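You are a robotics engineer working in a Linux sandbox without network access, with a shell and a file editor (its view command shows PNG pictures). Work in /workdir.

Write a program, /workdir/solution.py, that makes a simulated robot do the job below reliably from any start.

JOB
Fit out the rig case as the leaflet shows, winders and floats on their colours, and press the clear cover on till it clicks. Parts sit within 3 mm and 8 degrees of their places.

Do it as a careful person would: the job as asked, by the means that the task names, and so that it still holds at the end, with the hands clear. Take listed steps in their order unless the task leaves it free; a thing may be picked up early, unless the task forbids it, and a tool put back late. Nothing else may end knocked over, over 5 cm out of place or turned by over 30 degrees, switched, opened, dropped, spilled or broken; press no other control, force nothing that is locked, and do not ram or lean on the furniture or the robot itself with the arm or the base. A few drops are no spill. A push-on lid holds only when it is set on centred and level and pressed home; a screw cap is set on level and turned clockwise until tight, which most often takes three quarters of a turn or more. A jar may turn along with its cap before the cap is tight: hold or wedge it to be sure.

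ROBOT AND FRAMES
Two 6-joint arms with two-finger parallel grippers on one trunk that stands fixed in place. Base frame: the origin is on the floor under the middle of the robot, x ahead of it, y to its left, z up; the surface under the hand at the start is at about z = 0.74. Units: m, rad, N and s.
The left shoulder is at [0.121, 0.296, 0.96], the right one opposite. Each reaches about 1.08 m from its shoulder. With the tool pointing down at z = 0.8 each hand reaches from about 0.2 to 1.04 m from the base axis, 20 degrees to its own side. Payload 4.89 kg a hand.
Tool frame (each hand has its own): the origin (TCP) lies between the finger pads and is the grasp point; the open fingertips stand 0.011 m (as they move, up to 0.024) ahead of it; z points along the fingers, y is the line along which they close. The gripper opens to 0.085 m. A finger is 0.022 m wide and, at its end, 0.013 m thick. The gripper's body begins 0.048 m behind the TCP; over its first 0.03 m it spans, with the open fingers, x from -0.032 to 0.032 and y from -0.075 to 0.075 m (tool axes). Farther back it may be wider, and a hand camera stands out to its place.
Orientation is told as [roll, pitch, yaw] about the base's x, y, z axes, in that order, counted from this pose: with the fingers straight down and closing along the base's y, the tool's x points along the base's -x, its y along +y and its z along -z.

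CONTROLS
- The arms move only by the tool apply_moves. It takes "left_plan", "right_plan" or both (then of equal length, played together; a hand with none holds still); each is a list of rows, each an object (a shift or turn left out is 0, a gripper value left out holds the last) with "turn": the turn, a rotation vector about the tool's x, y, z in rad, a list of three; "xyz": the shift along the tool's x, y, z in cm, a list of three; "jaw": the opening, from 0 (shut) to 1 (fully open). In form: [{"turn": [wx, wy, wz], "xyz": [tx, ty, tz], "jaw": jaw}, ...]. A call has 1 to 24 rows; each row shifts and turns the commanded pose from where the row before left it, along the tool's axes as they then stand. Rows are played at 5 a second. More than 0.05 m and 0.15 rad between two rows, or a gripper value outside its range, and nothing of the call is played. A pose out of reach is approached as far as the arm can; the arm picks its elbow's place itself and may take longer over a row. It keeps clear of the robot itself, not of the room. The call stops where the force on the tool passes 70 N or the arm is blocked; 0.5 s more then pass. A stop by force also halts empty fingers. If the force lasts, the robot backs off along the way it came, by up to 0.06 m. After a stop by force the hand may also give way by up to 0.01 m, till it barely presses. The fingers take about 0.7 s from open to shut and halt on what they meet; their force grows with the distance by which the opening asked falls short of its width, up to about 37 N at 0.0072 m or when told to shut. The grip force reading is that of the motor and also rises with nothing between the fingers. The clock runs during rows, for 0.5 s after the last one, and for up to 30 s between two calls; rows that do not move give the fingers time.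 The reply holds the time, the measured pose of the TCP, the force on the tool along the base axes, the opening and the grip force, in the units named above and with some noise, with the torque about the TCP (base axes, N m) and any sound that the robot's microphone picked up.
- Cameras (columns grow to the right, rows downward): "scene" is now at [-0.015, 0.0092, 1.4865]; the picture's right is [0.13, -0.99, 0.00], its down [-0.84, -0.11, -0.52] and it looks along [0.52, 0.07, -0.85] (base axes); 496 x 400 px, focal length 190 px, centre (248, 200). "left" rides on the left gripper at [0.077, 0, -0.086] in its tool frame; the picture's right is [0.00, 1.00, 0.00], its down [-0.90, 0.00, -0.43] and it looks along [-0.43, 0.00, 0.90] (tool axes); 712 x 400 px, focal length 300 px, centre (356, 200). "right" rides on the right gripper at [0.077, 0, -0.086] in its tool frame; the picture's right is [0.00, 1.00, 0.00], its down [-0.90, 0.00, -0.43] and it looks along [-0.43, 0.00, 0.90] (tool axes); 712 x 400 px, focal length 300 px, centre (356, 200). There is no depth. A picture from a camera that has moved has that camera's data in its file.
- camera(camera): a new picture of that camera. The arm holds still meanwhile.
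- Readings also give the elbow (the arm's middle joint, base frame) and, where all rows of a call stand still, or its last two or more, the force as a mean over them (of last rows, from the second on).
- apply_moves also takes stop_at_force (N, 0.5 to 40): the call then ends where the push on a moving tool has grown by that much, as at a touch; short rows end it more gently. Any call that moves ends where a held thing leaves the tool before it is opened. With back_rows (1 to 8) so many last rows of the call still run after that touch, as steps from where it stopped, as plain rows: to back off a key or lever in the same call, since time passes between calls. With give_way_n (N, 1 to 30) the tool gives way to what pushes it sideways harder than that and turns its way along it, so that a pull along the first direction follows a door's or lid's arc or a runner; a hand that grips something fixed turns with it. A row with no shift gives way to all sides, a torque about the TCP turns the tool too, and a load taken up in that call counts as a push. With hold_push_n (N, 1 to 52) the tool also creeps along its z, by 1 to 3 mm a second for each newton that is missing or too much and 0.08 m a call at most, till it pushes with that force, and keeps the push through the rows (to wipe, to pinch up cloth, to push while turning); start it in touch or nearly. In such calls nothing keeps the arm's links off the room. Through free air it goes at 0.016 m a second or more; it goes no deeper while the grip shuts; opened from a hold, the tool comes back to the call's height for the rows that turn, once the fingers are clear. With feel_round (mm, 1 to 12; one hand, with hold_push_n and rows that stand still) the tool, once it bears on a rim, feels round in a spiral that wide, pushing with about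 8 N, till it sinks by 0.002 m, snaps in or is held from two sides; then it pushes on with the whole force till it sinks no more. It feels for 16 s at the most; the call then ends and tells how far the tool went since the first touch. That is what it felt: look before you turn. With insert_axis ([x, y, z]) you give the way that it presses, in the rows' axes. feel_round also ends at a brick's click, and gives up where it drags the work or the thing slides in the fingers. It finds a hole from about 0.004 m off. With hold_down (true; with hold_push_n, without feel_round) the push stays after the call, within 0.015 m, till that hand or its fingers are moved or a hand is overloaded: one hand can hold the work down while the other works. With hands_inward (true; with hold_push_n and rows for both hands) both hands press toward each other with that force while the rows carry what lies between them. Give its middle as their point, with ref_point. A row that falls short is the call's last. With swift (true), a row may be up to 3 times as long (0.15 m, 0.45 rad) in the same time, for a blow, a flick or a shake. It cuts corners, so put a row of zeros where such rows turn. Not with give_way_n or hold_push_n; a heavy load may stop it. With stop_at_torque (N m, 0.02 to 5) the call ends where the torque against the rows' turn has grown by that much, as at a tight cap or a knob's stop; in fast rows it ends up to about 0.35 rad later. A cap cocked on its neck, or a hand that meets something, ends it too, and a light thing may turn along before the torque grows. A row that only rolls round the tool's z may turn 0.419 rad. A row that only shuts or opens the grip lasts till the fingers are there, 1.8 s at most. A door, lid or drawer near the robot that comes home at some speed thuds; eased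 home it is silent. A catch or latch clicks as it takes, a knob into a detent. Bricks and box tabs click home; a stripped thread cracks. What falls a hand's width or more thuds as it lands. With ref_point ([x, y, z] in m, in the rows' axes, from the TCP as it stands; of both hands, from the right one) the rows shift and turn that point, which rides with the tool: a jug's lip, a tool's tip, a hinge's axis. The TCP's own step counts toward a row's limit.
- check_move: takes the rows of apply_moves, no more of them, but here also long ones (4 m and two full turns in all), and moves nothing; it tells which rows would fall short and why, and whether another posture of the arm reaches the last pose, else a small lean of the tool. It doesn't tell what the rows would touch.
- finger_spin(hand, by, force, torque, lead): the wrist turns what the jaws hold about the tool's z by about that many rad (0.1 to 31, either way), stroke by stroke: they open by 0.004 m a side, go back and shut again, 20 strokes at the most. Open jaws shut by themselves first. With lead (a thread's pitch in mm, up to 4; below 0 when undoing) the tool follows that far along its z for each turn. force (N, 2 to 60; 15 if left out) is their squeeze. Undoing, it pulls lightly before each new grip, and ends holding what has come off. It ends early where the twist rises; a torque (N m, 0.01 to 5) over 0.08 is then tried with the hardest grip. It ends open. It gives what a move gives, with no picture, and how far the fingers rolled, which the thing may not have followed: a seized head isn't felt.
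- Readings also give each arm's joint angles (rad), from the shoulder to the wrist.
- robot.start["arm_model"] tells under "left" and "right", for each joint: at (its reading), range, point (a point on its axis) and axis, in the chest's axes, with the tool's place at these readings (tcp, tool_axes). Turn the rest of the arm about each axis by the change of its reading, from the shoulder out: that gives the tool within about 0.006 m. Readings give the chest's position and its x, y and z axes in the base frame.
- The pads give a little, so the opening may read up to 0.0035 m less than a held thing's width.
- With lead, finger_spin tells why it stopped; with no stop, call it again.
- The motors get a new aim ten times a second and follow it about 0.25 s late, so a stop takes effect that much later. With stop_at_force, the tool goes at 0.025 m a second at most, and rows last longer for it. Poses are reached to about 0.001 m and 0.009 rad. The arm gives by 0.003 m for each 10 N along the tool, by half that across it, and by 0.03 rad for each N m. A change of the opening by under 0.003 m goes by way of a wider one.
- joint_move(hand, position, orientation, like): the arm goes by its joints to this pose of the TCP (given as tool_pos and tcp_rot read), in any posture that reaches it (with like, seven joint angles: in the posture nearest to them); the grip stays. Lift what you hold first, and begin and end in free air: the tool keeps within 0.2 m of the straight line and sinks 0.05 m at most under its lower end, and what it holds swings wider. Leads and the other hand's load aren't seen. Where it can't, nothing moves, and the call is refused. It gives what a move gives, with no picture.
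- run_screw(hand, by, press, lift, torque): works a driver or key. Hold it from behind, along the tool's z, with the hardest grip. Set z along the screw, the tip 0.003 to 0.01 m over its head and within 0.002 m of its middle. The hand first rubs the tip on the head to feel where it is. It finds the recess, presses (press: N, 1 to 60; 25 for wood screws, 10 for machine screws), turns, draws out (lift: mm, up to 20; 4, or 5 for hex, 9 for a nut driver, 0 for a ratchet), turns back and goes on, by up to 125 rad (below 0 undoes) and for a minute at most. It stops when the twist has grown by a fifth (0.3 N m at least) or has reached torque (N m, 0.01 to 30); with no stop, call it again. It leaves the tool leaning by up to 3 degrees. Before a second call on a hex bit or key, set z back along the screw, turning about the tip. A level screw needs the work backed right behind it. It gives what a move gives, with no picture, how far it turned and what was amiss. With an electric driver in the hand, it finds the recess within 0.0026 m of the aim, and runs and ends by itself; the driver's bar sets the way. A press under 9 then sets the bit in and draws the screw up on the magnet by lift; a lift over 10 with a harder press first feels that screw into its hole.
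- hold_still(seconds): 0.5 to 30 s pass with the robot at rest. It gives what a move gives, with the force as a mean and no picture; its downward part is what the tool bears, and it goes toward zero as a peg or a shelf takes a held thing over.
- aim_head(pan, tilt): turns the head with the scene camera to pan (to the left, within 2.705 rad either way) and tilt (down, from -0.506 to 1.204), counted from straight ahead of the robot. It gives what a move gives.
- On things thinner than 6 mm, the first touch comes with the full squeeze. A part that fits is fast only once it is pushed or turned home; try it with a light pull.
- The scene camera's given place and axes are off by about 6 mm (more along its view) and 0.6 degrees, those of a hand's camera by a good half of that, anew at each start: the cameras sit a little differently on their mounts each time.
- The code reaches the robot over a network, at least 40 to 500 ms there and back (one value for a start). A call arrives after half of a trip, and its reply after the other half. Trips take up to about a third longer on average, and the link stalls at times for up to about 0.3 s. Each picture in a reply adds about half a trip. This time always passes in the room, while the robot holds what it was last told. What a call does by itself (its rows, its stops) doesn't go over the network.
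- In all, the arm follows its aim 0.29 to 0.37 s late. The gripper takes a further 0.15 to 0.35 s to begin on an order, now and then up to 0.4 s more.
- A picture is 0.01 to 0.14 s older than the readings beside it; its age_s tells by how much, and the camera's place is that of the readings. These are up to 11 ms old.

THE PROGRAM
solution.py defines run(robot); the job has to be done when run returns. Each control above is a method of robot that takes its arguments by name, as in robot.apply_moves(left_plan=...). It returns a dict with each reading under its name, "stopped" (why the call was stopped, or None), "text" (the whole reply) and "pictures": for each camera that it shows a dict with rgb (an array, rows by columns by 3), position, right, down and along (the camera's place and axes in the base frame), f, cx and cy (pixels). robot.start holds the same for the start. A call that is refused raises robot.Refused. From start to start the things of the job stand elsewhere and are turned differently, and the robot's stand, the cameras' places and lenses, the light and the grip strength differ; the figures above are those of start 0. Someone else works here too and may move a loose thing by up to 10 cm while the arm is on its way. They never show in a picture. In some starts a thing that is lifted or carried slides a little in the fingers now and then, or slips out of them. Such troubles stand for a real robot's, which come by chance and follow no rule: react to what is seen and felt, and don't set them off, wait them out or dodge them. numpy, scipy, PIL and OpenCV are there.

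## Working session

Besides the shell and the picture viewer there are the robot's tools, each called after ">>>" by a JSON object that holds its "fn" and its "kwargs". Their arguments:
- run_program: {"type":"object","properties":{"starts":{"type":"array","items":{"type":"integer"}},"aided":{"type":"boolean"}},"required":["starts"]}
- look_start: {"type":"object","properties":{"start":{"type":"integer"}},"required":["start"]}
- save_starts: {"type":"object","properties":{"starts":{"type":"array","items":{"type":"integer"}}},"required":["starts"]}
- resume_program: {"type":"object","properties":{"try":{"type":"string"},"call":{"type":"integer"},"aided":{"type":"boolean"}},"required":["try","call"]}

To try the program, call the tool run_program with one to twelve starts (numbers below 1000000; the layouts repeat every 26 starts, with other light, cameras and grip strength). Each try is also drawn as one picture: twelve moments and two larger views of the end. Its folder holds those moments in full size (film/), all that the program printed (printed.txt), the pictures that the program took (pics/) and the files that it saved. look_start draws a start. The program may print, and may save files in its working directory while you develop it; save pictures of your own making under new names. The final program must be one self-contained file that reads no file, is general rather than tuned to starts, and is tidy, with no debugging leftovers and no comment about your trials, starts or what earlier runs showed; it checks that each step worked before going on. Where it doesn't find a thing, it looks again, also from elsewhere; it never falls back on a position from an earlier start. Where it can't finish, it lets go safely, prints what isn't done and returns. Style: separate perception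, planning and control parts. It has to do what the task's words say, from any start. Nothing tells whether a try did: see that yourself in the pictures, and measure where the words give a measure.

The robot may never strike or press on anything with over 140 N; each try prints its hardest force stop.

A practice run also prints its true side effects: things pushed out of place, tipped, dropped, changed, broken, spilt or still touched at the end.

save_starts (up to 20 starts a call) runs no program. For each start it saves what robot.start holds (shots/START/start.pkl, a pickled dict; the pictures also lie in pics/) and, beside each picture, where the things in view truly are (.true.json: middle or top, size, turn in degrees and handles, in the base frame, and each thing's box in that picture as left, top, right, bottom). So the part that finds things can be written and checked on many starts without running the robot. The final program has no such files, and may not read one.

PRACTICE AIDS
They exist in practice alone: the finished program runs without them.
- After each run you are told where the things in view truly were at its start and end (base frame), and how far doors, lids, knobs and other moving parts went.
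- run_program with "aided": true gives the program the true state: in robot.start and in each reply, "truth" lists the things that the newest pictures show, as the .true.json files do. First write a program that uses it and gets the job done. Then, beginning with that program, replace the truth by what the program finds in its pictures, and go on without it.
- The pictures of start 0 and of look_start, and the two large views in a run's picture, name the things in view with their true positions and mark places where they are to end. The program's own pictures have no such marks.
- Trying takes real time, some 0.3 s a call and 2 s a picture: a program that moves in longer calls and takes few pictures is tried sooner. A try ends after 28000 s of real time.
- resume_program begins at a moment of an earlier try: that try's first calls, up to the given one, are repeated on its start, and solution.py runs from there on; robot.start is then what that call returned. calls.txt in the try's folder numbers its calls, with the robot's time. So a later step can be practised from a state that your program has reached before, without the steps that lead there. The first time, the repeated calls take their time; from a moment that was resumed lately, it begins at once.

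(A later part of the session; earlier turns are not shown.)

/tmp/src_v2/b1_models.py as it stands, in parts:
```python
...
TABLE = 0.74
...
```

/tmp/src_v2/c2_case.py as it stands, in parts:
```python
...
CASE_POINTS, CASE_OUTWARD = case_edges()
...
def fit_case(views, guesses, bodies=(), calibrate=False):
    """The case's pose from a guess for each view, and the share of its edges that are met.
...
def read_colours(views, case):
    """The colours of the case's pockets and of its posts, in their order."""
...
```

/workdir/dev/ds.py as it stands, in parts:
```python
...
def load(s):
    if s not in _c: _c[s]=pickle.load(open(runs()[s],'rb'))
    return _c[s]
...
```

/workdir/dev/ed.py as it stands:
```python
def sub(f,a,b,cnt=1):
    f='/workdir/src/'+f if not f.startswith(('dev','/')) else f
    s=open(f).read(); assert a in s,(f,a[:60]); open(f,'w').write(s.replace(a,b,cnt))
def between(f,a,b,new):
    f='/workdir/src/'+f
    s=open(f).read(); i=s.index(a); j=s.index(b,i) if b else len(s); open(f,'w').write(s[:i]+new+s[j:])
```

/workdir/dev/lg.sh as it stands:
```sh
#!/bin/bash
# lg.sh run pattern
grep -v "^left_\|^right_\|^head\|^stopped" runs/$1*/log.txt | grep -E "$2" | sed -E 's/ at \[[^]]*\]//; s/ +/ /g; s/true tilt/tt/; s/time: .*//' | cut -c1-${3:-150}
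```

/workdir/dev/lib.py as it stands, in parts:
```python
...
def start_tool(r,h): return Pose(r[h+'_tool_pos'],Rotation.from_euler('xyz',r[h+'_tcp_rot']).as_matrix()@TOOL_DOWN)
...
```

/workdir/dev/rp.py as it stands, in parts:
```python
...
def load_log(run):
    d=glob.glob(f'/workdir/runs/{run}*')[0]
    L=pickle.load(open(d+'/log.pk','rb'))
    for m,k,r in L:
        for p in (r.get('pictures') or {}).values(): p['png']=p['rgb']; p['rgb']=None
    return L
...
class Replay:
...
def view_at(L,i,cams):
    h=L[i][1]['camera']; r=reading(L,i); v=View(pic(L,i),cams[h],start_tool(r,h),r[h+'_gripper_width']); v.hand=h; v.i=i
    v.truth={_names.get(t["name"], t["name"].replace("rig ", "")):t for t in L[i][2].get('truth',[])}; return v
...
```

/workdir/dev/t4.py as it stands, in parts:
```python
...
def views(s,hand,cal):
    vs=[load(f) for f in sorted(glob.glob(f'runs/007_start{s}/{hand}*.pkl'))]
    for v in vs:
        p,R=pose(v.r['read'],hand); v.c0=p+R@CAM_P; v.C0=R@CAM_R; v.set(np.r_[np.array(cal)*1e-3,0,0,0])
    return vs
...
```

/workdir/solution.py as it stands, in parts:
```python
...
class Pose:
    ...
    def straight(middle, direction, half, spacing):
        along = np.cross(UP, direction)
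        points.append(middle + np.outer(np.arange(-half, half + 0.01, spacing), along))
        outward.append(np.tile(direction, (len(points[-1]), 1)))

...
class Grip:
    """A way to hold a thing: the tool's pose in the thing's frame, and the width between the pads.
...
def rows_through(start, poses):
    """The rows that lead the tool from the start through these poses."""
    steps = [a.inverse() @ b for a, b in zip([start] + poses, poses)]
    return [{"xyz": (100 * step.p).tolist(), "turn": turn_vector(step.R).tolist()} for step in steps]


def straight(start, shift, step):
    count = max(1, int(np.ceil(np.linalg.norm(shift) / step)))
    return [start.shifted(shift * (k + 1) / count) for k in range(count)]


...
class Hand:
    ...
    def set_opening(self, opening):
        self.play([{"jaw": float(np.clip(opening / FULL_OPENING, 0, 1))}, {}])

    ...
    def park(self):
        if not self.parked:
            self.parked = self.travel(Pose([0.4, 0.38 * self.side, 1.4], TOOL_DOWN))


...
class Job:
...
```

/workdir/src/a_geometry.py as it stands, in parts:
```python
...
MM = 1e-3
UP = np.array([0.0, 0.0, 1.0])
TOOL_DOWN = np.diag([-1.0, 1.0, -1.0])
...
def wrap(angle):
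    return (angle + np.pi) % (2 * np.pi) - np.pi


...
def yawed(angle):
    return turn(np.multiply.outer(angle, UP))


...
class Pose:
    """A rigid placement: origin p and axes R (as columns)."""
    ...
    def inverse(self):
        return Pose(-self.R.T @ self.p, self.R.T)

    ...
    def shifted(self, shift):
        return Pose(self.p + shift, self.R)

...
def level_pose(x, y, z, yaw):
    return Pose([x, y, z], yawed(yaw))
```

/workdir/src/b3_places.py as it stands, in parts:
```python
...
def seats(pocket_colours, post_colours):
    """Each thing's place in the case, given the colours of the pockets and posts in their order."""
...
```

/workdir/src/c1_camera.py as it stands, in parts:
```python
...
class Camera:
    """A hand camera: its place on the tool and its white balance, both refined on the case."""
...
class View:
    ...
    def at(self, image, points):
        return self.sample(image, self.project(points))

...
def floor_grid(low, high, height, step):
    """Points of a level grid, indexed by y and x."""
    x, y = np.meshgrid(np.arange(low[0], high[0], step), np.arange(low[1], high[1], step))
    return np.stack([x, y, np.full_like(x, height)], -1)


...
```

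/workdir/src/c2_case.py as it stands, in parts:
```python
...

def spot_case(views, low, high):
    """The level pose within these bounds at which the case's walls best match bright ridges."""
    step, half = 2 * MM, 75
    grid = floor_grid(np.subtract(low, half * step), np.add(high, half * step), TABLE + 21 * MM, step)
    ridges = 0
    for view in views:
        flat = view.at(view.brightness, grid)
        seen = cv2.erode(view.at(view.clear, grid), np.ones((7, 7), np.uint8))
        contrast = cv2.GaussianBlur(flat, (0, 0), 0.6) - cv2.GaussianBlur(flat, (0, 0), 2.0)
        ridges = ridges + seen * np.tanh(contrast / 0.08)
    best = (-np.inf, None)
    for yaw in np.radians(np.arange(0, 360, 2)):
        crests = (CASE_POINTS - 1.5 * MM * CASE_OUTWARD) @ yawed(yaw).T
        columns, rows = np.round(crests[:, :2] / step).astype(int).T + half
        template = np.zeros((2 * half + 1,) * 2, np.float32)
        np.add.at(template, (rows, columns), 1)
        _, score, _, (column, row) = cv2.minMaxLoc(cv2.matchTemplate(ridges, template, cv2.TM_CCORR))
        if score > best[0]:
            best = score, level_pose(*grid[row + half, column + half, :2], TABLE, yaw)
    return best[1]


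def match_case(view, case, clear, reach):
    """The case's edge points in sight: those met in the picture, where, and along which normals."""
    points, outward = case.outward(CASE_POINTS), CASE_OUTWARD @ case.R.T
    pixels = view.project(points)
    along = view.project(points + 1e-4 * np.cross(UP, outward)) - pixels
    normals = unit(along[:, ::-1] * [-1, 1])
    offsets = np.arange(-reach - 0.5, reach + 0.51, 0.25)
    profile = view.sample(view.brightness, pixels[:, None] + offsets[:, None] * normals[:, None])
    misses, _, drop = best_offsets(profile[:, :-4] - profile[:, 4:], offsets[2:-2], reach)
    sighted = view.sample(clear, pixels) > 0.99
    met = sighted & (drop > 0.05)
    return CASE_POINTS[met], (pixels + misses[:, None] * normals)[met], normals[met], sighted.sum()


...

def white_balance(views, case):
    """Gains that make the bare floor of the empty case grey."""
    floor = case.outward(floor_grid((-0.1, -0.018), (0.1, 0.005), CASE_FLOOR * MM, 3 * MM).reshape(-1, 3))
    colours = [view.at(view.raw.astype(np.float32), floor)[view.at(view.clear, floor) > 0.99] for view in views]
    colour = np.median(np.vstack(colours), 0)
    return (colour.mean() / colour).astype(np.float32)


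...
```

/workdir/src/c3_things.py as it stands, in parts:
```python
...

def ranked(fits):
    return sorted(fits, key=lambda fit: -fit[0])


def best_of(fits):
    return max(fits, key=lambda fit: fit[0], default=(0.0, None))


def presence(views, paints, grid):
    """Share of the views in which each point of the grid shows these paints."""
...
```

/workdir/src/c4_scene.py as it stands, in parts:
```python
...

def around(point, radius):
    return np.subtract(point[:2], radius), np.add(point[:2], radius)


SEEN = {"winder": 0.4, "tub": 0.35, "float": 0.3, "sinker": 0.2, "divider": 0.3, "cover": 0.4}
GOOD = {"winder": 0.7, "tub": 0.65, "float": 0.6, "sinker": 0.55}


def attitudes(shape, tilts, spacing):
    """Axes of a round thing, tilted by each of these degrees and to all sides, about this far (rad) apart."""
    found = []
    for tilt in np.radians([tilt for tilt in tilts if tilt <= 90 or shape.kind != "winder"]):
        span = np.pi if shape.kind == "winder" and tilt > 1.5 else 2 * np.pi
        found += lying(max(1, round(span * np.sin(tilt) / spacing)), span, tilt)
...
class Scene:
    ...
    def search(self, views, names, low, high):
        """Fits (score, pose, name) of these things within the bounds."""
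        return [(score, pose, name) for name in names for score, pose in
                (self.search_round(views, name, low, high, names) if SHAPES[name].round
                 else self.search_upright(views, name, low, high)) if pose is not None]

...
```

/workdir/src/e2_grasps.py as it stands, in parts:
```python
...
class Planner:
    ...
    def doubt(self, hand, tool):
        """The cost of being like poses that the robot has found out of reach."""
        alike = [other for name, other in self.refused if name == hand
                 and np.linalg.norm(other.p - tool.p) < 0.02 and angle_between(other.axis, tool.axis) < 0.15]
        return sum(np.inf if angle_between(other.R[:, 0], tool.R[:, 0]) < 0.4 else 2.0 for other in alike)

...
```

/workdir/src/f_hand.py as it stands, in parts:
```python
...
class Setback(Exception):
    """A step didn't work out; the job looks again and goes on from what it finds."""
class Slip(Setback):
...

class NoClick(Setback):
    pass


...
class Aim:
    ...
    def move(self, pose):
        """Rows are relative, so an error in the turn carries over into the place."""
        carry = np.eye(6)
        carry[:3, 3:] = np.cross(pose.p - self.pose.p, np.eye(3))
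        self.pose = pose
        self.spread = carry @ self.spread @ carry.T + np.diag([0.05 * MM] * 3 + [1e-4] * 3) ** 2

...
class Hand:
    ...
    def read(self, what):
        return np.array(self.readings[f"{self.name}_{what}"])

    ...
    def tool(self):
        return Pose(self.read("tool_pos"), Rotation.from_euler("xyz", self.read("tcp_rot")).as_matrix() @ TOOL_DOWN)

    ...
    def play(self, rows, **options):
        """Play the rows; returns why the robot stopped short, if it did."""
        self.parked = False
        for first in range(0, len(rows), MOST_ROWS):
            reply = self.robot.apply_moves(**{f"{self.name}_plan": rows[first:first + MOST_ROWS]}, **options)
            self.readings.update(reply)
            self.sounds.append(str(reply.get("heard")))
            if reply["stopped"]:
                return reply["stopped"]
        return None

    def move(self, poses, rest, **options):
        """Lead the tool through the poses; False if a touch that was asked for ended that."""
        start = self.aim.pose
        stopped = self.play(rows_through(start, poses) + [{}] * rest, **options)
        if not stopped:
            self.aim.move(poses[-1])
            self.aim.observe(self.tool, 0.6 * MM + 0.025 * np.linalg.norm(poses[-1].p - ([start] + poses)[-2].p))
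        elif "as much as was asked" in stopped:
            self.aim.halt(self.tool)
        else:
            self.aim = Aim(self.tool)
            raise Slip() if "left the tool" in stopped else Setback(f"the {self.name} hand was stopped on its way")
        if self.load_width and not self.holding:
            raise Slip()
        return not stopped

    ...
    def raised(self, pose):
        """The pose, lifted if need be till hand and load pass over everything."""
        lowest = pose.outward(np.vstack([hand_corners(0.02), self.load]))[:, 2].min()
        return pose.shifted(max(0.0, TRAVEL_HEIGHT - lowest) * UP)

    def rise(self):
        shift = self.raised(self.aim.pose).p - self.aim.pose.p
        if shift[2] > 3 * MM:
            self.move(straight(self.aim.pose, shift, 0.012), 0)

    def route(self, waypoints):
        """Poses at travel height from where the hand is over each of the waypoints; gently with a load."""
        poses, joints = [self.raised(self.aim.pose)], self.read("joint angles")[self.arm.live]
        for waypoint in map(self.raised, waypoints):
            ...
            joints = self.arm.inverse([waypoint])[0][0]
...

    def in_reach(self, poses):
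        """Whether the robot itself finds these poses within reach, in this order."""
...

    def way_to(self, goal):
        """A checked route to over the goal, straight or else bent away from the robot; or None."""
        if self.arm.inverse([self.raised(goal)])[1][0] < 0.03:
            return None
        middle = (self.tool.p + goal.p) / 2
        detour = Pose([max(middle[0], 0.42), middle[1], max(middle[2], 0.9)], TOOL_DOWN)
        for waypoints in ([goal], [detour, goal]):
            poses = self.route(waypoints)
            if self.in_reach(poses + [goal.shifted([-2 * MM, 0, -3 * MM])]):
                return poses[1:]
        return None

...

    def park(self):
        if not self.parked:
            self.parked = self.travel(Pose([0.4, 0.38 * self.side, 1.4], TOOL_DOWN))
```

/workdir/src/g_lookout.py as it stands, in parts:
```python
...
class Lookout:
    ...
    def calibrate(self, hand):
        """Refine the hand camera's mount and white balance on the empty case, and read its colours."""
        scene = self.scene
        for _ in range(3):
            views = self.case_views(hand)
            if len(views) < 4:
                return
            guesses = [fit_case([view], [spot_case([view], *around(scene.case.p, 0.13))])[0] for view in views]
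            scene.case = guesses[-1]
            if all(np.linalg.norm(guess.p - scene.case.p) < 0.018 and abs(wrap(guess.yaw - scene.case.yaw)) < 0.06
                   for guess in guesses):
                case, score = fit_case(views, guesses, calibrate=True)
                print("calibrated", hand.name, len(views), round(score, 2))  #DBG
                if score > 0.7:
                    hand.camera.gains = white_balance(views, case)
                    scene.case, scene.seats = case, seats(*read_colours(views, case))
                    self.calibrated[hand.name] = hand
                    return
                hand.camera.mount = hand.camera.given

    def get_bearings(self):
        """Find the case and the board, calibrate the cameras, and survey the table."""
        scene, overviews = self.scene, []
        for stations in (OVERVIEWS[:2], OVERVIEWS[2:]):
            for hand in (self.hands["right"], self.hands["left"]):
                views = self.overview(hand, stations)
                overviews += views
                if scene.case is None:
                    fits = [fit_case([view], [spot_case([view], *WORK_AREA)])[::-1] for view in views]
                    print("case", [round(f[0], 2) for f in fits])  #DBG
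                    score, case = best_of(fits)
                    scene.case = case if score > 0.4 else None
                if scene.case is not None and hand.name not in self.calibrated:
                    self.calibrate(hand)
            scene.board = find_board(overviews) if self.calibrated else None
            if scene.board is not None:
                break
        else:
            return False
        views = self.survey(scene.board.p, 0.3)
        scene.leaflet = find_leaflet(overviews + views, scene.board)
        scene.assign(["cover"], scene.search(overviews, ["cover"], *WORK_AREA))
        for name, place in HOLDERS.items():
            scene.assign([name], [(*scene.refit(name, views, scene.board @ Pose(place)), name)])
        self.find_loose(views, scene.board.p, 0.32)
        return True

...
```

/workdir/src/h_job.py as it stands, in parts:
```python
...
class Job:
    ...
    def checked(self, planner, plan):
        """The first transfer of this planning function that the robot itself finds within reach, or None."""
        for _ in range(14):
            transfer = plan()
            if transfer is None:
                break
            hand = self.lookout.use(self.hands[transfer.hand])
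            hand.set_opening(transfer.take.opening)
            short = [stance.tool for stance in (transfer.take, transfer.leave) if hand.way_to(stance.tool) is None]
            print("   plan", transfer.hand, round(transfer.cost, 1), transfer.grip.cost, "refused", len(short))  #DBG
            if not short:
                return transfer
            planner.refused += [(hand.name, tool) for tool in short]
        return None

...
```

```bash
cd /workdir; tail -qn1 runs/017*/log.txt | tr '\n' ' '; cat > /tmp/e.py <<'E'
exec(open('/workdir/dev/ed.py').read())
between('c2_case.py','def spot_case','def match_case','''def ridges(views, grid):
    """How much each point of the grid is brighter than what lies round it."""
    total = 0
    for view in views:
        flat = view.at(view.brightness, grid)
        seen = cv2.erode(view.at(view.clear, grid), np.ones((7, 7), np.uint8))
        contrast = cv2.GaussianBlur(flat, (0, 0), 0.6) - cv2.GaussianBlur(flat, (0, 0), 2.0)
        total = total + seen * np.tanh(contrast / 0.08)
    return total


def spot_case(views, low, high, lifts=(0.0,)):
    """The level pose within these bounds at which the case's walls best match bright ridges.

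    The lifts make up for a camera whose height is in doubt."""
    step, half = 2 * MM, 75
    grid = floor_grid(np.subtract(low, half * step), np.add(high, half * step), TABLE + 21 * MM, step)
    maps = [ridges(views, grid + lift * UP) for lift in lifts]
    fits = []
    for yaw in np.radians(np.arange(0, 360, 2)):
        crests = (CASE_POINTS - 1.5 * MM * CASE_OUTWARD) @ yawed(yaw).T
        columns, rows = np.round(crests[:, :2] / step).astype(int).T + half
        template = np.zeros((2 * half + 1,) * 2, np.float32)
        np.add.at(template, (rows, columns), 1)
        for shown in maps:
            _, score, _, (column, row) = cv2.minMaxLoc(cv2.matchTemplate(shown, template, cv2.TM_CCORR))
            fits.append((score, level_pose(*grid[row + half, column + half, :2], TABLE, yaw)))
    return best_of(fits)[1]


''')
sub('c2_case.py','def white_balance','''def fit_mount(views, near):
    """Fit a camera's mount to its views of the case, beginning with those that agree on where that is."""
    guesses = [fit_case([view], [spot_case([view], *around(near, 0.11), (-8 * MM, 0, 8 * MM))])[0] for view in views]
    agreeing = max(([k for k, other in enumerate(guesses) if np.linalg.norm(other.p - guess.p) < 0.018
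                     and abs(wrap(other.yaw - guess.yaw)) < 0.06] for guess in guesses), key=len)
    case, _ = fit_case([views[k] for k in agreeing], [guesses[k] for k in agreeing], calibrate=True)
    return fit_case(views, [case] * len(views), calibrate=True)


def white_balance''')
between('g_lookout.py','            guesses = [fit_case([view], [spot_case([view], *around(scene.case.p, 0.13))])','    def get_bearings','''            case, score = fit_mount(views, scene.case.p)
            print("calibrated", hand.name, len(views), round(score, 2))  #DBG
            if score > 0.75:
                hand.camera.gains = white_balance(views, case)
                scene.case, scene.seats = case, seats(*read_colours(views, case))
                self.calibrated[hand.name] = hand
                return
            scene.case = spot_case(views[-2:], *around(case.p, 0.13), (-8 * MM, 0, 8 * MM))
            hand.camera.mount = hand.camera.given

''')
# small helpers move up
sub('c4_scene.py','''def around(point, radius):
    return np.subtract(point[:2], radius), np.add(point[:2], radius)


''','')
sub('c3_things.py','''def ranked(fits):
    return sorted(fits, key=lambda fit: -fit[0])


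def best_of(fits):
    return max(fits, key=lambda fit: fit[0], default=(0.0, None))


''','')
sub('c2_case.py','def ridges','''def around(point, radius):
    return np.subtract(point[:2], radius), np.add(point[:2], radius)


def ranked(fits):
    return sorted(fits, key=lambda fit: -fit[0])


def best_of(fits):
    return max(fits, key=lambda fit: fit[0], default=(0.0, None))


def ridges''')
sub('c4_scene.py','''        return [(score, pose, name) for name in names for score, pose in
''','''        return [(score, pose, name) for name in names if views for score, pose in
''')
sub('f_hand.py','''class NoClick(Setback):''','''class Shortfall(Setback):
    def __str__(self):
        return "the arm fell short of its way"


class NoClick(Setback):''')
sub('f_hand.py','''            if reply["stopped"]:
                return reply["stopped"]
''','''            if reply["stopped"] or "out of reach" in reply["text"]:
                return reply["stopped"] or "out of reach"
''')
sub('f_hand.py','''            raise Slip() if "left the tool" in stopped else Setback(f"the {self.name} hand was stopped on its way")
''','''            if "left the tool" in stopped:
                raise Slip()
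            raise Shortfall() if stopped == "out of reach" else Setback(f"the {self.name} hand was stopped on its way")
''')
between('f_hand.py','    def way_to','    def park','''    def ways_to(self, goal):
        """Checked routes to over the goal: straight, or else bent away from the robot."""
        if self.arm.inverse([self.raised(goal)])[1][0] < 0.03:
            return
        middle = (self.tool.p + goal.p) / 2
        detour = Pose([max(middle[0], 0.42), middle[1], max(middle[2], 0.9)], TOOL_DOWN)
        outward = self.tool.shifted([0.1, 0, 0])
        for waypoints in [[goal], [detour, goal]] + [[outward, detour, goal]] * (self.tool.p[0] < 0.4):
            poses = self.route(waypoints)
            yield poses[1:] if self.in_reach(poses + [goal.shifted([-2 * MM, 0, -3 * MM])]) else None

    def can_reach(self, goal):
        return any(self.ways_to(goal))

    def travel(self, goal):
        """Go up and across to over the goal; False if there is no way."""
        for tried in range(3):
            try:
                self.rise()
                poses = next(filter(None, itertools.islice(self.ways_to(goal), tried, None)), None)
                if poses is not None:
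                    self.move(poses, 2)
                return poses is not None
            except Shortfall:
                pass
        return False

''')
sub('h_job.py','if hand.way_to(stance.tool) is None]','if not hand.can_reach(stance.tool)]')
E
python3 /tmp/e.py; cat > /tmp/t.py <<'E'
exec(open('/workdir/dev/rp.py').read())
for run,h,idx in (('017_start92','left',[37,42,45,48,51,54]),('017_start52','right',[11,14,17,20,23,26])):
    L=load_log(run); rb=Replay(L); rd=dict(rb.start)
    c=Camera(rd['pictures'][h],start_tool(rd,h)); V=[view_at(L,i,{h:c}) for i in idx]
    t=V[0].truth['case']; t0=time.time(); case,s=fit_mount(V,np.array(t['centre'])); print(s,(case.p-t['centre'])*1000,np.degrees(case.yaw)-t['yaw'],(c.mount.p-c.given.p)*1000,time.time()-t0)
E
python3 /tmp/t.py
```

```text
 cpu 374  cpu 72  cpu 92  cpu 66  cpu 68  cpu 88  cpu 62  cpu 113 0.8962333825701625 [  0.16   0.52 -12.  ] -0.30837925277442935 [ 5.88 -5.51 -7.88] 26.64869499206543
0.9389373513084853 [  0.38  -0.22 -12.  ] -0.029061312589689692 [-3.6   0.44  9.96] 26.264156103134155
```

```bash
cd /workdir; for r in 56 95 60 54 71 76; do echo == $r; dev/lg.sh 017_start$r "^[a-z]|touched|STOP|pressed|lost" 110; dev/lg.sh 017_start$r "thread" | awk '{print $2}' | sort | uniq -c | tr '\n' ' '; dev/lg.sh 017_start$r "seated\?" | sed -E 's/.*seated\? //; s/ tilt.*//' | awk '{printf "%s%s:%s ", substr($1,1,3), (NF>2?substr($2,1,1):""), $NF}'; echo; done
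```

```text
== 56
case [np.float64(0.78), np.float64(0.89)]
calibrated right 6 0.95
calibrated left 5 0.94
 [202] STOP stopped in row 7 (left hand): the held thing left the tool; the commanded pose is now the measured
 [202] lost yellow winder 0.00 tilt 179.8 yaw -132.9 | err [ 15.8 -98.9 114.3] tt 45 yaw 152.0
yellow winder: it slipped out of the fingers
 pressed 32 [0.08 0.4 4.2 ] ['None', 'None', 'snap']
     12 False       4 True lond:0.82 shod:0.80 redw:0.72 oraw:0.70 yelw:0.67 grew:0.70 bluw:0.67 tub:0.69 smas:0.23 meds:0.36 lars:0.34 oraf:0.67 whif:0.63 lond:0.81 shod:0.84 redw:0.62 oraw:0.77 yelw:0.81 grew:0.81 bluw:0.85 tub:0.78 smas:0.40 meds:0.39 lars:0.39 oraf:0.69 whif:0.59 cov:0.69 
== 95
case [np.float64(0.94), np.float64(0.99)]
calibrated right 6 0.93
calibrated left 4 0.9
 [82] STOP stopped in row 7 (right hand): the held thing left the tool; the commanded pose is now the measured
 [82] lost long divider 0.00 tilt 179.8 yaw 135.1 | err [ 1.6 -0.5 95.3] tt 0 yaw -45.0
long divider: it slipped out of the fingers
 [431] STOP stopped in row 7 (right hand): the held thing left the tool; the commanded pose is now the measure
 [431] lost medium sinker 0.00 tilt 179.5 yaw -168.3 | err [ -1.4 0.2 103.8] tt 0 yaw -81.0
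medium sinker: it slipped out of the fingers
 pressed 32 [ 0.06 0.11 -0.3 ] ['None', 'None', 'snap']
     10 False       4 True lond:0.68 shod:0.78 redw:0.67 oraw:0.67 yelw:0.63 grew:0.68 bluw:0.71 tub:0.68 smas:0.28 meds:0.33 lars:0.31 oraf:0.64 whif:0.27 lond:0.66 shod:0.70 redw:0.57 oraw:0.78 yelw:0.77 grew:0.76 bluw:0.81 tub:0.74 smas:0.42 meds:0.40 lars:0.41 oraf:0.65 whif:0.60 cov:0.60 
== 60
case [np.float64(0.89), np.float64(0.87)]
calibrated right 6 0.81
calibrated left 6 0.88
 pressed 32 [-0.03 -0.07 0.2 ] ['None', 'None', 'snap']
     11 False       3 True lond:0.95 shod:0.87 redw:0.65 oraw:0.65 yelw:0.71 grew:0.69 bluw:0.67 tub:0.68 smas:0.27 meds:0.31 lars:0.34 oraf:0.62 whif:0.60 lond:0.92 shod:0.69 redw:0.73 oraw:0.71 yelw:0.86 grew:0.80 bluw:0.81 tub:0.68 smas:0.33 meds:0.42 lars:0.42 oraf:0.77 whif:0.59 cov:0.00 
== 54
case [np.float64(0.88), np.float64(0.85)]
calibrated right 6 0.88
calibrated left 5 0.84
 [470] STOP stopped in row 8 (left hand): the held thing left the tool; the commanded pose is now the measured
 [470] lost cover 0.00 tilt 179.5 yaw 78.0 | err [ -0.8 -0.4 115.6] tt 0 yaw -102.0
cover: it slipped out of the fingers
 pressed 32 [ 0.07 -0.46 -0. ] ['None', 'None', 'snap']
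     13 False       2 True lond:0.60 shod:0.69 redw:0.59 oraw:0.66 yelw:0.61 grew:0.63 bluw:0.63 tub:0.65 smas:0.25 meds:0.28 lars:0.33 oraf:0.62 whif:0.45 lond:0.64 shod:0.69 redw:0.55 oraw:0.83 yelw:0.82 grew:0.75 bluw:0.80 tub:0.69 smas:0.31 meds:0.35 lars:0.36 oraf:0.66 whif:0.57 cov:0.67 
== 71
case [np.float64(0.99), np.float64(0.96)]
calibrated right 6 0.92
calibrated left 5 0.92
 pressed 32 [-0.56 0.05 0.41] ['None', 'None', 'snap']
     10 False       4 True lond:0.83 shod:0.80 redw:0.68 oraw:0.67 yelw:0.66 grew:0.65 bluw:0.58 tub:0.65 smas:0.30 meds:0.30 lars:0.32 oraf:0.64 whif:0.57 lond:0.68 shod:0.83 redw:0.60 oraw:0.73 yelw:0.80 grew:0.78 bluw:0.84 tub:0.74 smas:0.37 meds:0.42 lars:0.41 oraf:0.67 whif:0.54 cov:0.61 
== 76
case [np.float64(0.75), np.float64(0.68)]
calibrated right 6 0.95
calibrated left 5 0.94
 pressed 32 [ 0.04 -0.13 -0.1 ] ['None', 'None', 'snap']
     16 False       3 True lond:0.99 shod:0.97 redw:0.65 oraw:0.72 yelw:0.72 grew:0.70 bluw:0.66 tub:0.67 smas:0.26 meds:0.31 lars:0.34 oraf:0.62 whif:0.63 lond:0.88 shod:0.84 redw:0.62 oraw:0.71 yelw:0.88 grew:0.85 bluw:0.85 tub:0.67 smas:0.30 meds:0.43 lars:0.40 oraf:0.73 whif:0.57 cov:0.52 
```

```bash
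cd /workdir; cat > /tmp/t.py <<'E'
import pickle,glob,numpy as np
np.set_printoptions(precision=0,suppress=True)
for f in sorted(glob.glob('runs/01[4-7]*/log.pk')):
    L=pickle.load(open(f,'rb')); grip={}; n=0; out=[]
    for i,(m,k,r) in enumerate(L):
        if m!='apply_moves': continue
        h='left' if 'left_plan' in k else 'right'; rows=k[h+'_plan']; w=r[h+'_gripper_width']; p=np.array(r[h+'_tool_pos'])
        if 'jaw' in rows[0]:
            if rows[0]['jaw']==0 and w>0.002: grip[h]=(i,r['time'],p,w); n+=1
            else: grip.pop(h,None)
        elif h in grip and (w<0.6*grip[h][3] or 'left the tool' in str(r['stopped'])):
            g=grip.pop(h); out.append(f"   n{n} call {i} (+{i-g[0]}) dt {r['time']-g[1]:.1f} moved {(p-g[2])*1000} w {g[3]*1000:.0f}")
    print(f.split('/')[1],'grips',n); print('\n'.join(out)) if out else 0
E
python3 /tmp/t.py
```

```text
016_start53 grips 17
016_start66 grips 13
016_start67 grips 20
   n14 call 480 (+4) dt 6.1 moved [ -21. -230.   94.] w 18
   n16 call 625 (+4) dt 8.3 moved [  16. -115.   81.] w 22
   n19 call 733 (+2) dt 2.5 moved [ 0.  0. 58.] w 16
016_start69 grips 17
   n6 call 218 (+2) dt 2.4 moved [ 1.  1. 83.] w 16
017_start52 grips 10
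   n3 call 213 (+1) dt 2.2 moved [-0.  2. 83.] w 16
   n6 call 284 (+1) dt 2.8 moved [ 0. -1. 90.] w 16
   n8 call 383 (+1) dt 2.3 moved [-0.  0. 68.] w 16
017_start54 grips 15
   n14 call 470 (+1) dt 2.0 moved [-0.  0. 63.] w 16
017_start56 grips 17
   n5 call 202 (+3) dt 4.7 moved [   6. -134.   84.] w 16
017_start60 grips 15
017_start71 grips 15
017_start76 grips 17
017_start92 grips 0
017_start95 grips 19
   n1 call 82 (+1) dt 2.0 moved [ 1. -0. 68.] w 4
   n14 call 431 (+1) dt 2.5 moved [-1. -1. 83.] w 18
```

```bash
cd /workdir; cat > /tmp/exp.py <<'E'

def run(robot):
    np.set_printoptions(precision=3, suppress=True)
    job = Job(robot); A, B = job.hands["right"], job.hands["left"]
    B.park()
    s = np.sqrt(0.5)
    plate = Pose([0.5, 0.0, 0.95], np.column_stack([[1, 0, 0], [0, s, -s], [0, s, s]]))
    for label, grip, shifts in (("width", Grip([0, 1.2 * MM, 0], [0, 1, 0], [0, 0, 1], 0.042), (140, 120, 100, 80, 60, 42, -42, -60, -80, -100, -120)),
                               ("end", Grip([0, 1.2 * MM, 0], [0, 1, 0], [1, 0, 0], 0.065), (0,)),
                               ("end2", Grip([0, 1.2 * MM, 0], [0, 1, 0], [-1, 0, 0], 0.065), (0,))):
        goal = plate @ grip.tool
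        if label == "width" and goal.R[0, 0] > 0: goal = goal @ Pose(R=yawed(np.pi))
        B.park(); A.set_opening(grip.width); B.set_opening(0.02)
        print(label, A.travel(goal), A.tool.p, goal.p, A.tool.R[:, 0])
        for shift in shifts:
            tool = plate @ Grip([shift * MM, 0, 3 * MM], [0, 0, -1], [0, 1, 0], 0.004).tool
            back = tool.shifted(-0.12 * tool.axis)
            ok = B.travel(back)
            rows = rows_through(B.aim.pose, straight(back, tool.p - back.p, 0.01))
            print(shift, ok, robot.check_move(left_plan=rows)["text"][:200])
E
cat src/*.py /tmp/exp.py > solution.py
```

```text
(no output)
```

>>> {"fn": "run_program", "kwargs": {"starts": [0], "aided": true}}

```text
start 0: the program crashed; ended at 0 s after 0 calls; force stops 0; side effects: none; picture: runs/018_start0/film.png
truly, at the start (base frame, m): rig case middle [0.328, -0.082, 0.752], turned -92.0 degrees; long divider middle [0.44, 0.245, 0.77], turned -90.0 degrees; short divider middle [0.315, 0.315, 0.77], turned -90.0 degrees; red rig winder middle [0.474, 0.18, 0.775], turned -166.0 degrees; orange rig winder middle [0.318, 0.199, 0.775], turned -172.0 degrees; yellow rig winder middle [0.624, 0.138, 0.766], turned 136.0 degrees; green rig winder middle [0.253, 0.295, 0.766], turned -179.0 degrees; blue rig winder middle [0.527, 0.404, 0.775], turned 24.0 degrees; spare hook tub middle [0.504, 0.077, 0.766], turned 20.0 degrees; large sinker middle [0.377, 0.344, 0.771], turned 43.0 degrees; orange float middle [0.376, 0.231, 0.776], turned 179.0 degrees; white float middle [0.465, 0.44, 0.767], turned 144.0 degrees; clear cover middle [0.52, -0.098, 0.782], turned -97.0 degrees; case leaflet middle [0.778, 0.092, 0.873], turned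 -93.0 degrees; case parts board middle [0.42, 0.245, 0.753], turned -90.0 degrees
truly, at the end (base frame, m): rig case middle [0.328, -0.082, 0.752], turned -92.0 degrees; long divider middle [0.44, 0.245, 0.77], turned -90.0 degrees; short divider middle [0.315, 0.315, 0.77], turned -90.0 degrees; red rig winder middle [0.474, 0.18, 0.775], turned -166.0 degrees; orange rig winder middle [0.318, 0.199, 0.775], turned -172.0 degrees; yellow rig winder middle [0.624, 0.138, 0.766], turned 136.0 degrees; green rig winder middle [0.253, 0.295, 0.766], turned -179.0 degrees; blue rig winder middle [0.527, 0.404, 0.775], turned 24.0 degrees; spare hook tub middle [0.504, 0.077, 0.766], turned 20.0 degrees; large sinker middle [0.377, 0.344, 0.771], turned 43.0 degrees; orange float middle [0.376, 0.231, 0.776], turned 179.0 degrees; white float middle [0.465, 0.44, 0.767], turned 144.0 degrees; clear cover middle [0.52, -0.098, 0.782], turned -97.0 degrees; case leaflet middle [0.778, 0.092, 0.873], turned -93.0 degrees; case parts board middle [0.42, 0.245, 0.753], turned -90.0 degrees
Traceback (most recent call last):
  File "solution.py", line 2092, in run
    B.park()
    ~~~~~~^^
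  File "solution.py", line 1601, in park
    self.parked = self.travel(Pose([0.4, 0.38 * self.side, 1.4], TOOL_DOWN))
                  ~~~~~~~~~~~^^^^^^^^^^^^^^^^^^^^^^^^^^^^^^^^^^^^^^^^^^^^^^^
  File "solution.py", line 1591, in travel
    poses = next(filter(None, itertools.islice(self.ways_to(goal), tried, None)), None)
  File "solution.py", line 1579, in ways_to
    for waypoints in [[goal], [detour, goal]] + [[outward, detour, goal]] * (self.tool.p[0] < 0.4):
                                                ~~~~~~~~~~~~~~~~~~~~~~~~~~^~~~~~~~~~~~~~~~~~~~~~~~
TypeError: can't multiply sequence by non-int of type 'numpy.bool'
```

```bash
cd /workdir; cat > /tmp/e.py <<'E'
exec(open('/workdir/dev/ed.py').read())
sub('f_hand.py','''for waypoints in [[goal], [detour, goal]] + [[outward, detour, goal]] * (self.tool.p[0] < 0.4):''','''for waypoints in ([goal], [detour, goal], [outward, detour, goal]):''')
E
python3 /tmp/e.py; cat src/*.py /tmp/exp.py > solution.py
```

```text
(no output)
```

>>> {"fn": "run_program", "kwargs": {"starts": [0], "aided": true}}

```text
start 0: the program ran to its end; ended at 69 s after 58 calls; force stops 0; side effects: none; picture: runs/019_start0/film.png
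truly, at the start (base frame, m): rig case middle [0.328, -0.082, 0.752], turned -92.0 degrees; long divider middle [0.44, 0.245, 0.77], turned -90.0 degrees; short divider middle [0.315, 0.315, 0.77], turned -90.0 degrees; red rig winder middle [0.474, 0.18, 0.775], turned -166.0 degrees; orange rig winder middle [0.318, 0.199, 0.775], turned -172.0 degrees; yellow rig winder middle [0.624, 0.138, 0.766], turned 136.0 degrees; green rig winder middle [0.253, 0.295, 0.766], turned -179.0 degrees; blue rig winder middle [0.527, 0.404, 0.775], turned 24.0 degrees; spare hook tub middle [0.504, 0.077, 0.766], turned 20.0 degrees; large sinker middle [0.377, 0.344, 0.771], turned 43.0 degrees; orange float middle [0.376, 0.231, 0.776], turned 179.0 degrees; white float middle [0.465, 0.44, 0.767], turned 144.0 degrees; clear cover middle [0.52, -0.098, 0.782], turned -97.0 degrees; case leaflet middle [0.778, 0.092, 0.873], turned -93.0 degrees; case parts board middle [0.42, 0.245, 0.753], turned -90.0 degrees
truly, at the end (base frame, m): rig case middle [0.328, -0.082, 0.752], turned -92.0 degrees; long divider middle [0.44, 0.245, 0.77], turned -90.0 degrees; short divider middle [0.315, 0.315, 0.77], turned -90.0 degrees; red rig winder middle [0.474, 0.18, 0.775], turned -166.0 degrees; orange rig winder middle [0.318, 0.199, 0.775], turned -172.0 degrees; yellow rig winder middle [0.624, 0.138, 0.766], turned 136.0 degrees; green rig winder middle [0.253, 0.295, 0.766], turned -179.0 degrees; blue rig winder middle [0.527, 0.404, 0.775], turned 24.0 degrees; spare hook tub middle [0.504, 0.077, 0.766], turned 20.0 degrees; small sinker middle [0.262, 0.078, 0.758], turned -156.0 degrees; medium sinker middle [0.248, 0.216, 0.76], turned 73.0 degrees; large sinker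 middle [0.377, 0.344, 0.771], turned 43.0 degrees; orange float middle [0.376, 0.231, 0.776], turned 179.0 degrees; white float middle [0.465, 0.44, 0.767], turned 144.0 degrees; clear cover middle [0.52, -0.098, 0.782], turned -97.0 degrees; case leaflet middle [0.778, 0.092, 0.873], turned -93.0 degrees
width True [ 0.5   -0.014  0.964] [ 0.5   -0.015  0.965] [-1.  0.  0.]
140 True every row is in reach
120 True every row is in reach
100 True every row is in reach
80 True every row is in reach
60 True every row is in reach
42 True every row is in reach
-42 True every row is in reach
-60 True every row is in reach
-80 True every row is in reach
-100 True every row is in reach
-120 True every row is in reach
end True [ 0.5   -0.012  0.963] [ 0.5   -0.011  0.961] [-0.001  0.707  0.708]
0 True every row is in reach
end2 True [ 0.5   -0.012  0.962] [ 0.5   -0.011  0.961] [ 0.002 -0.71  -0.705]
0 True every row is in reach
```

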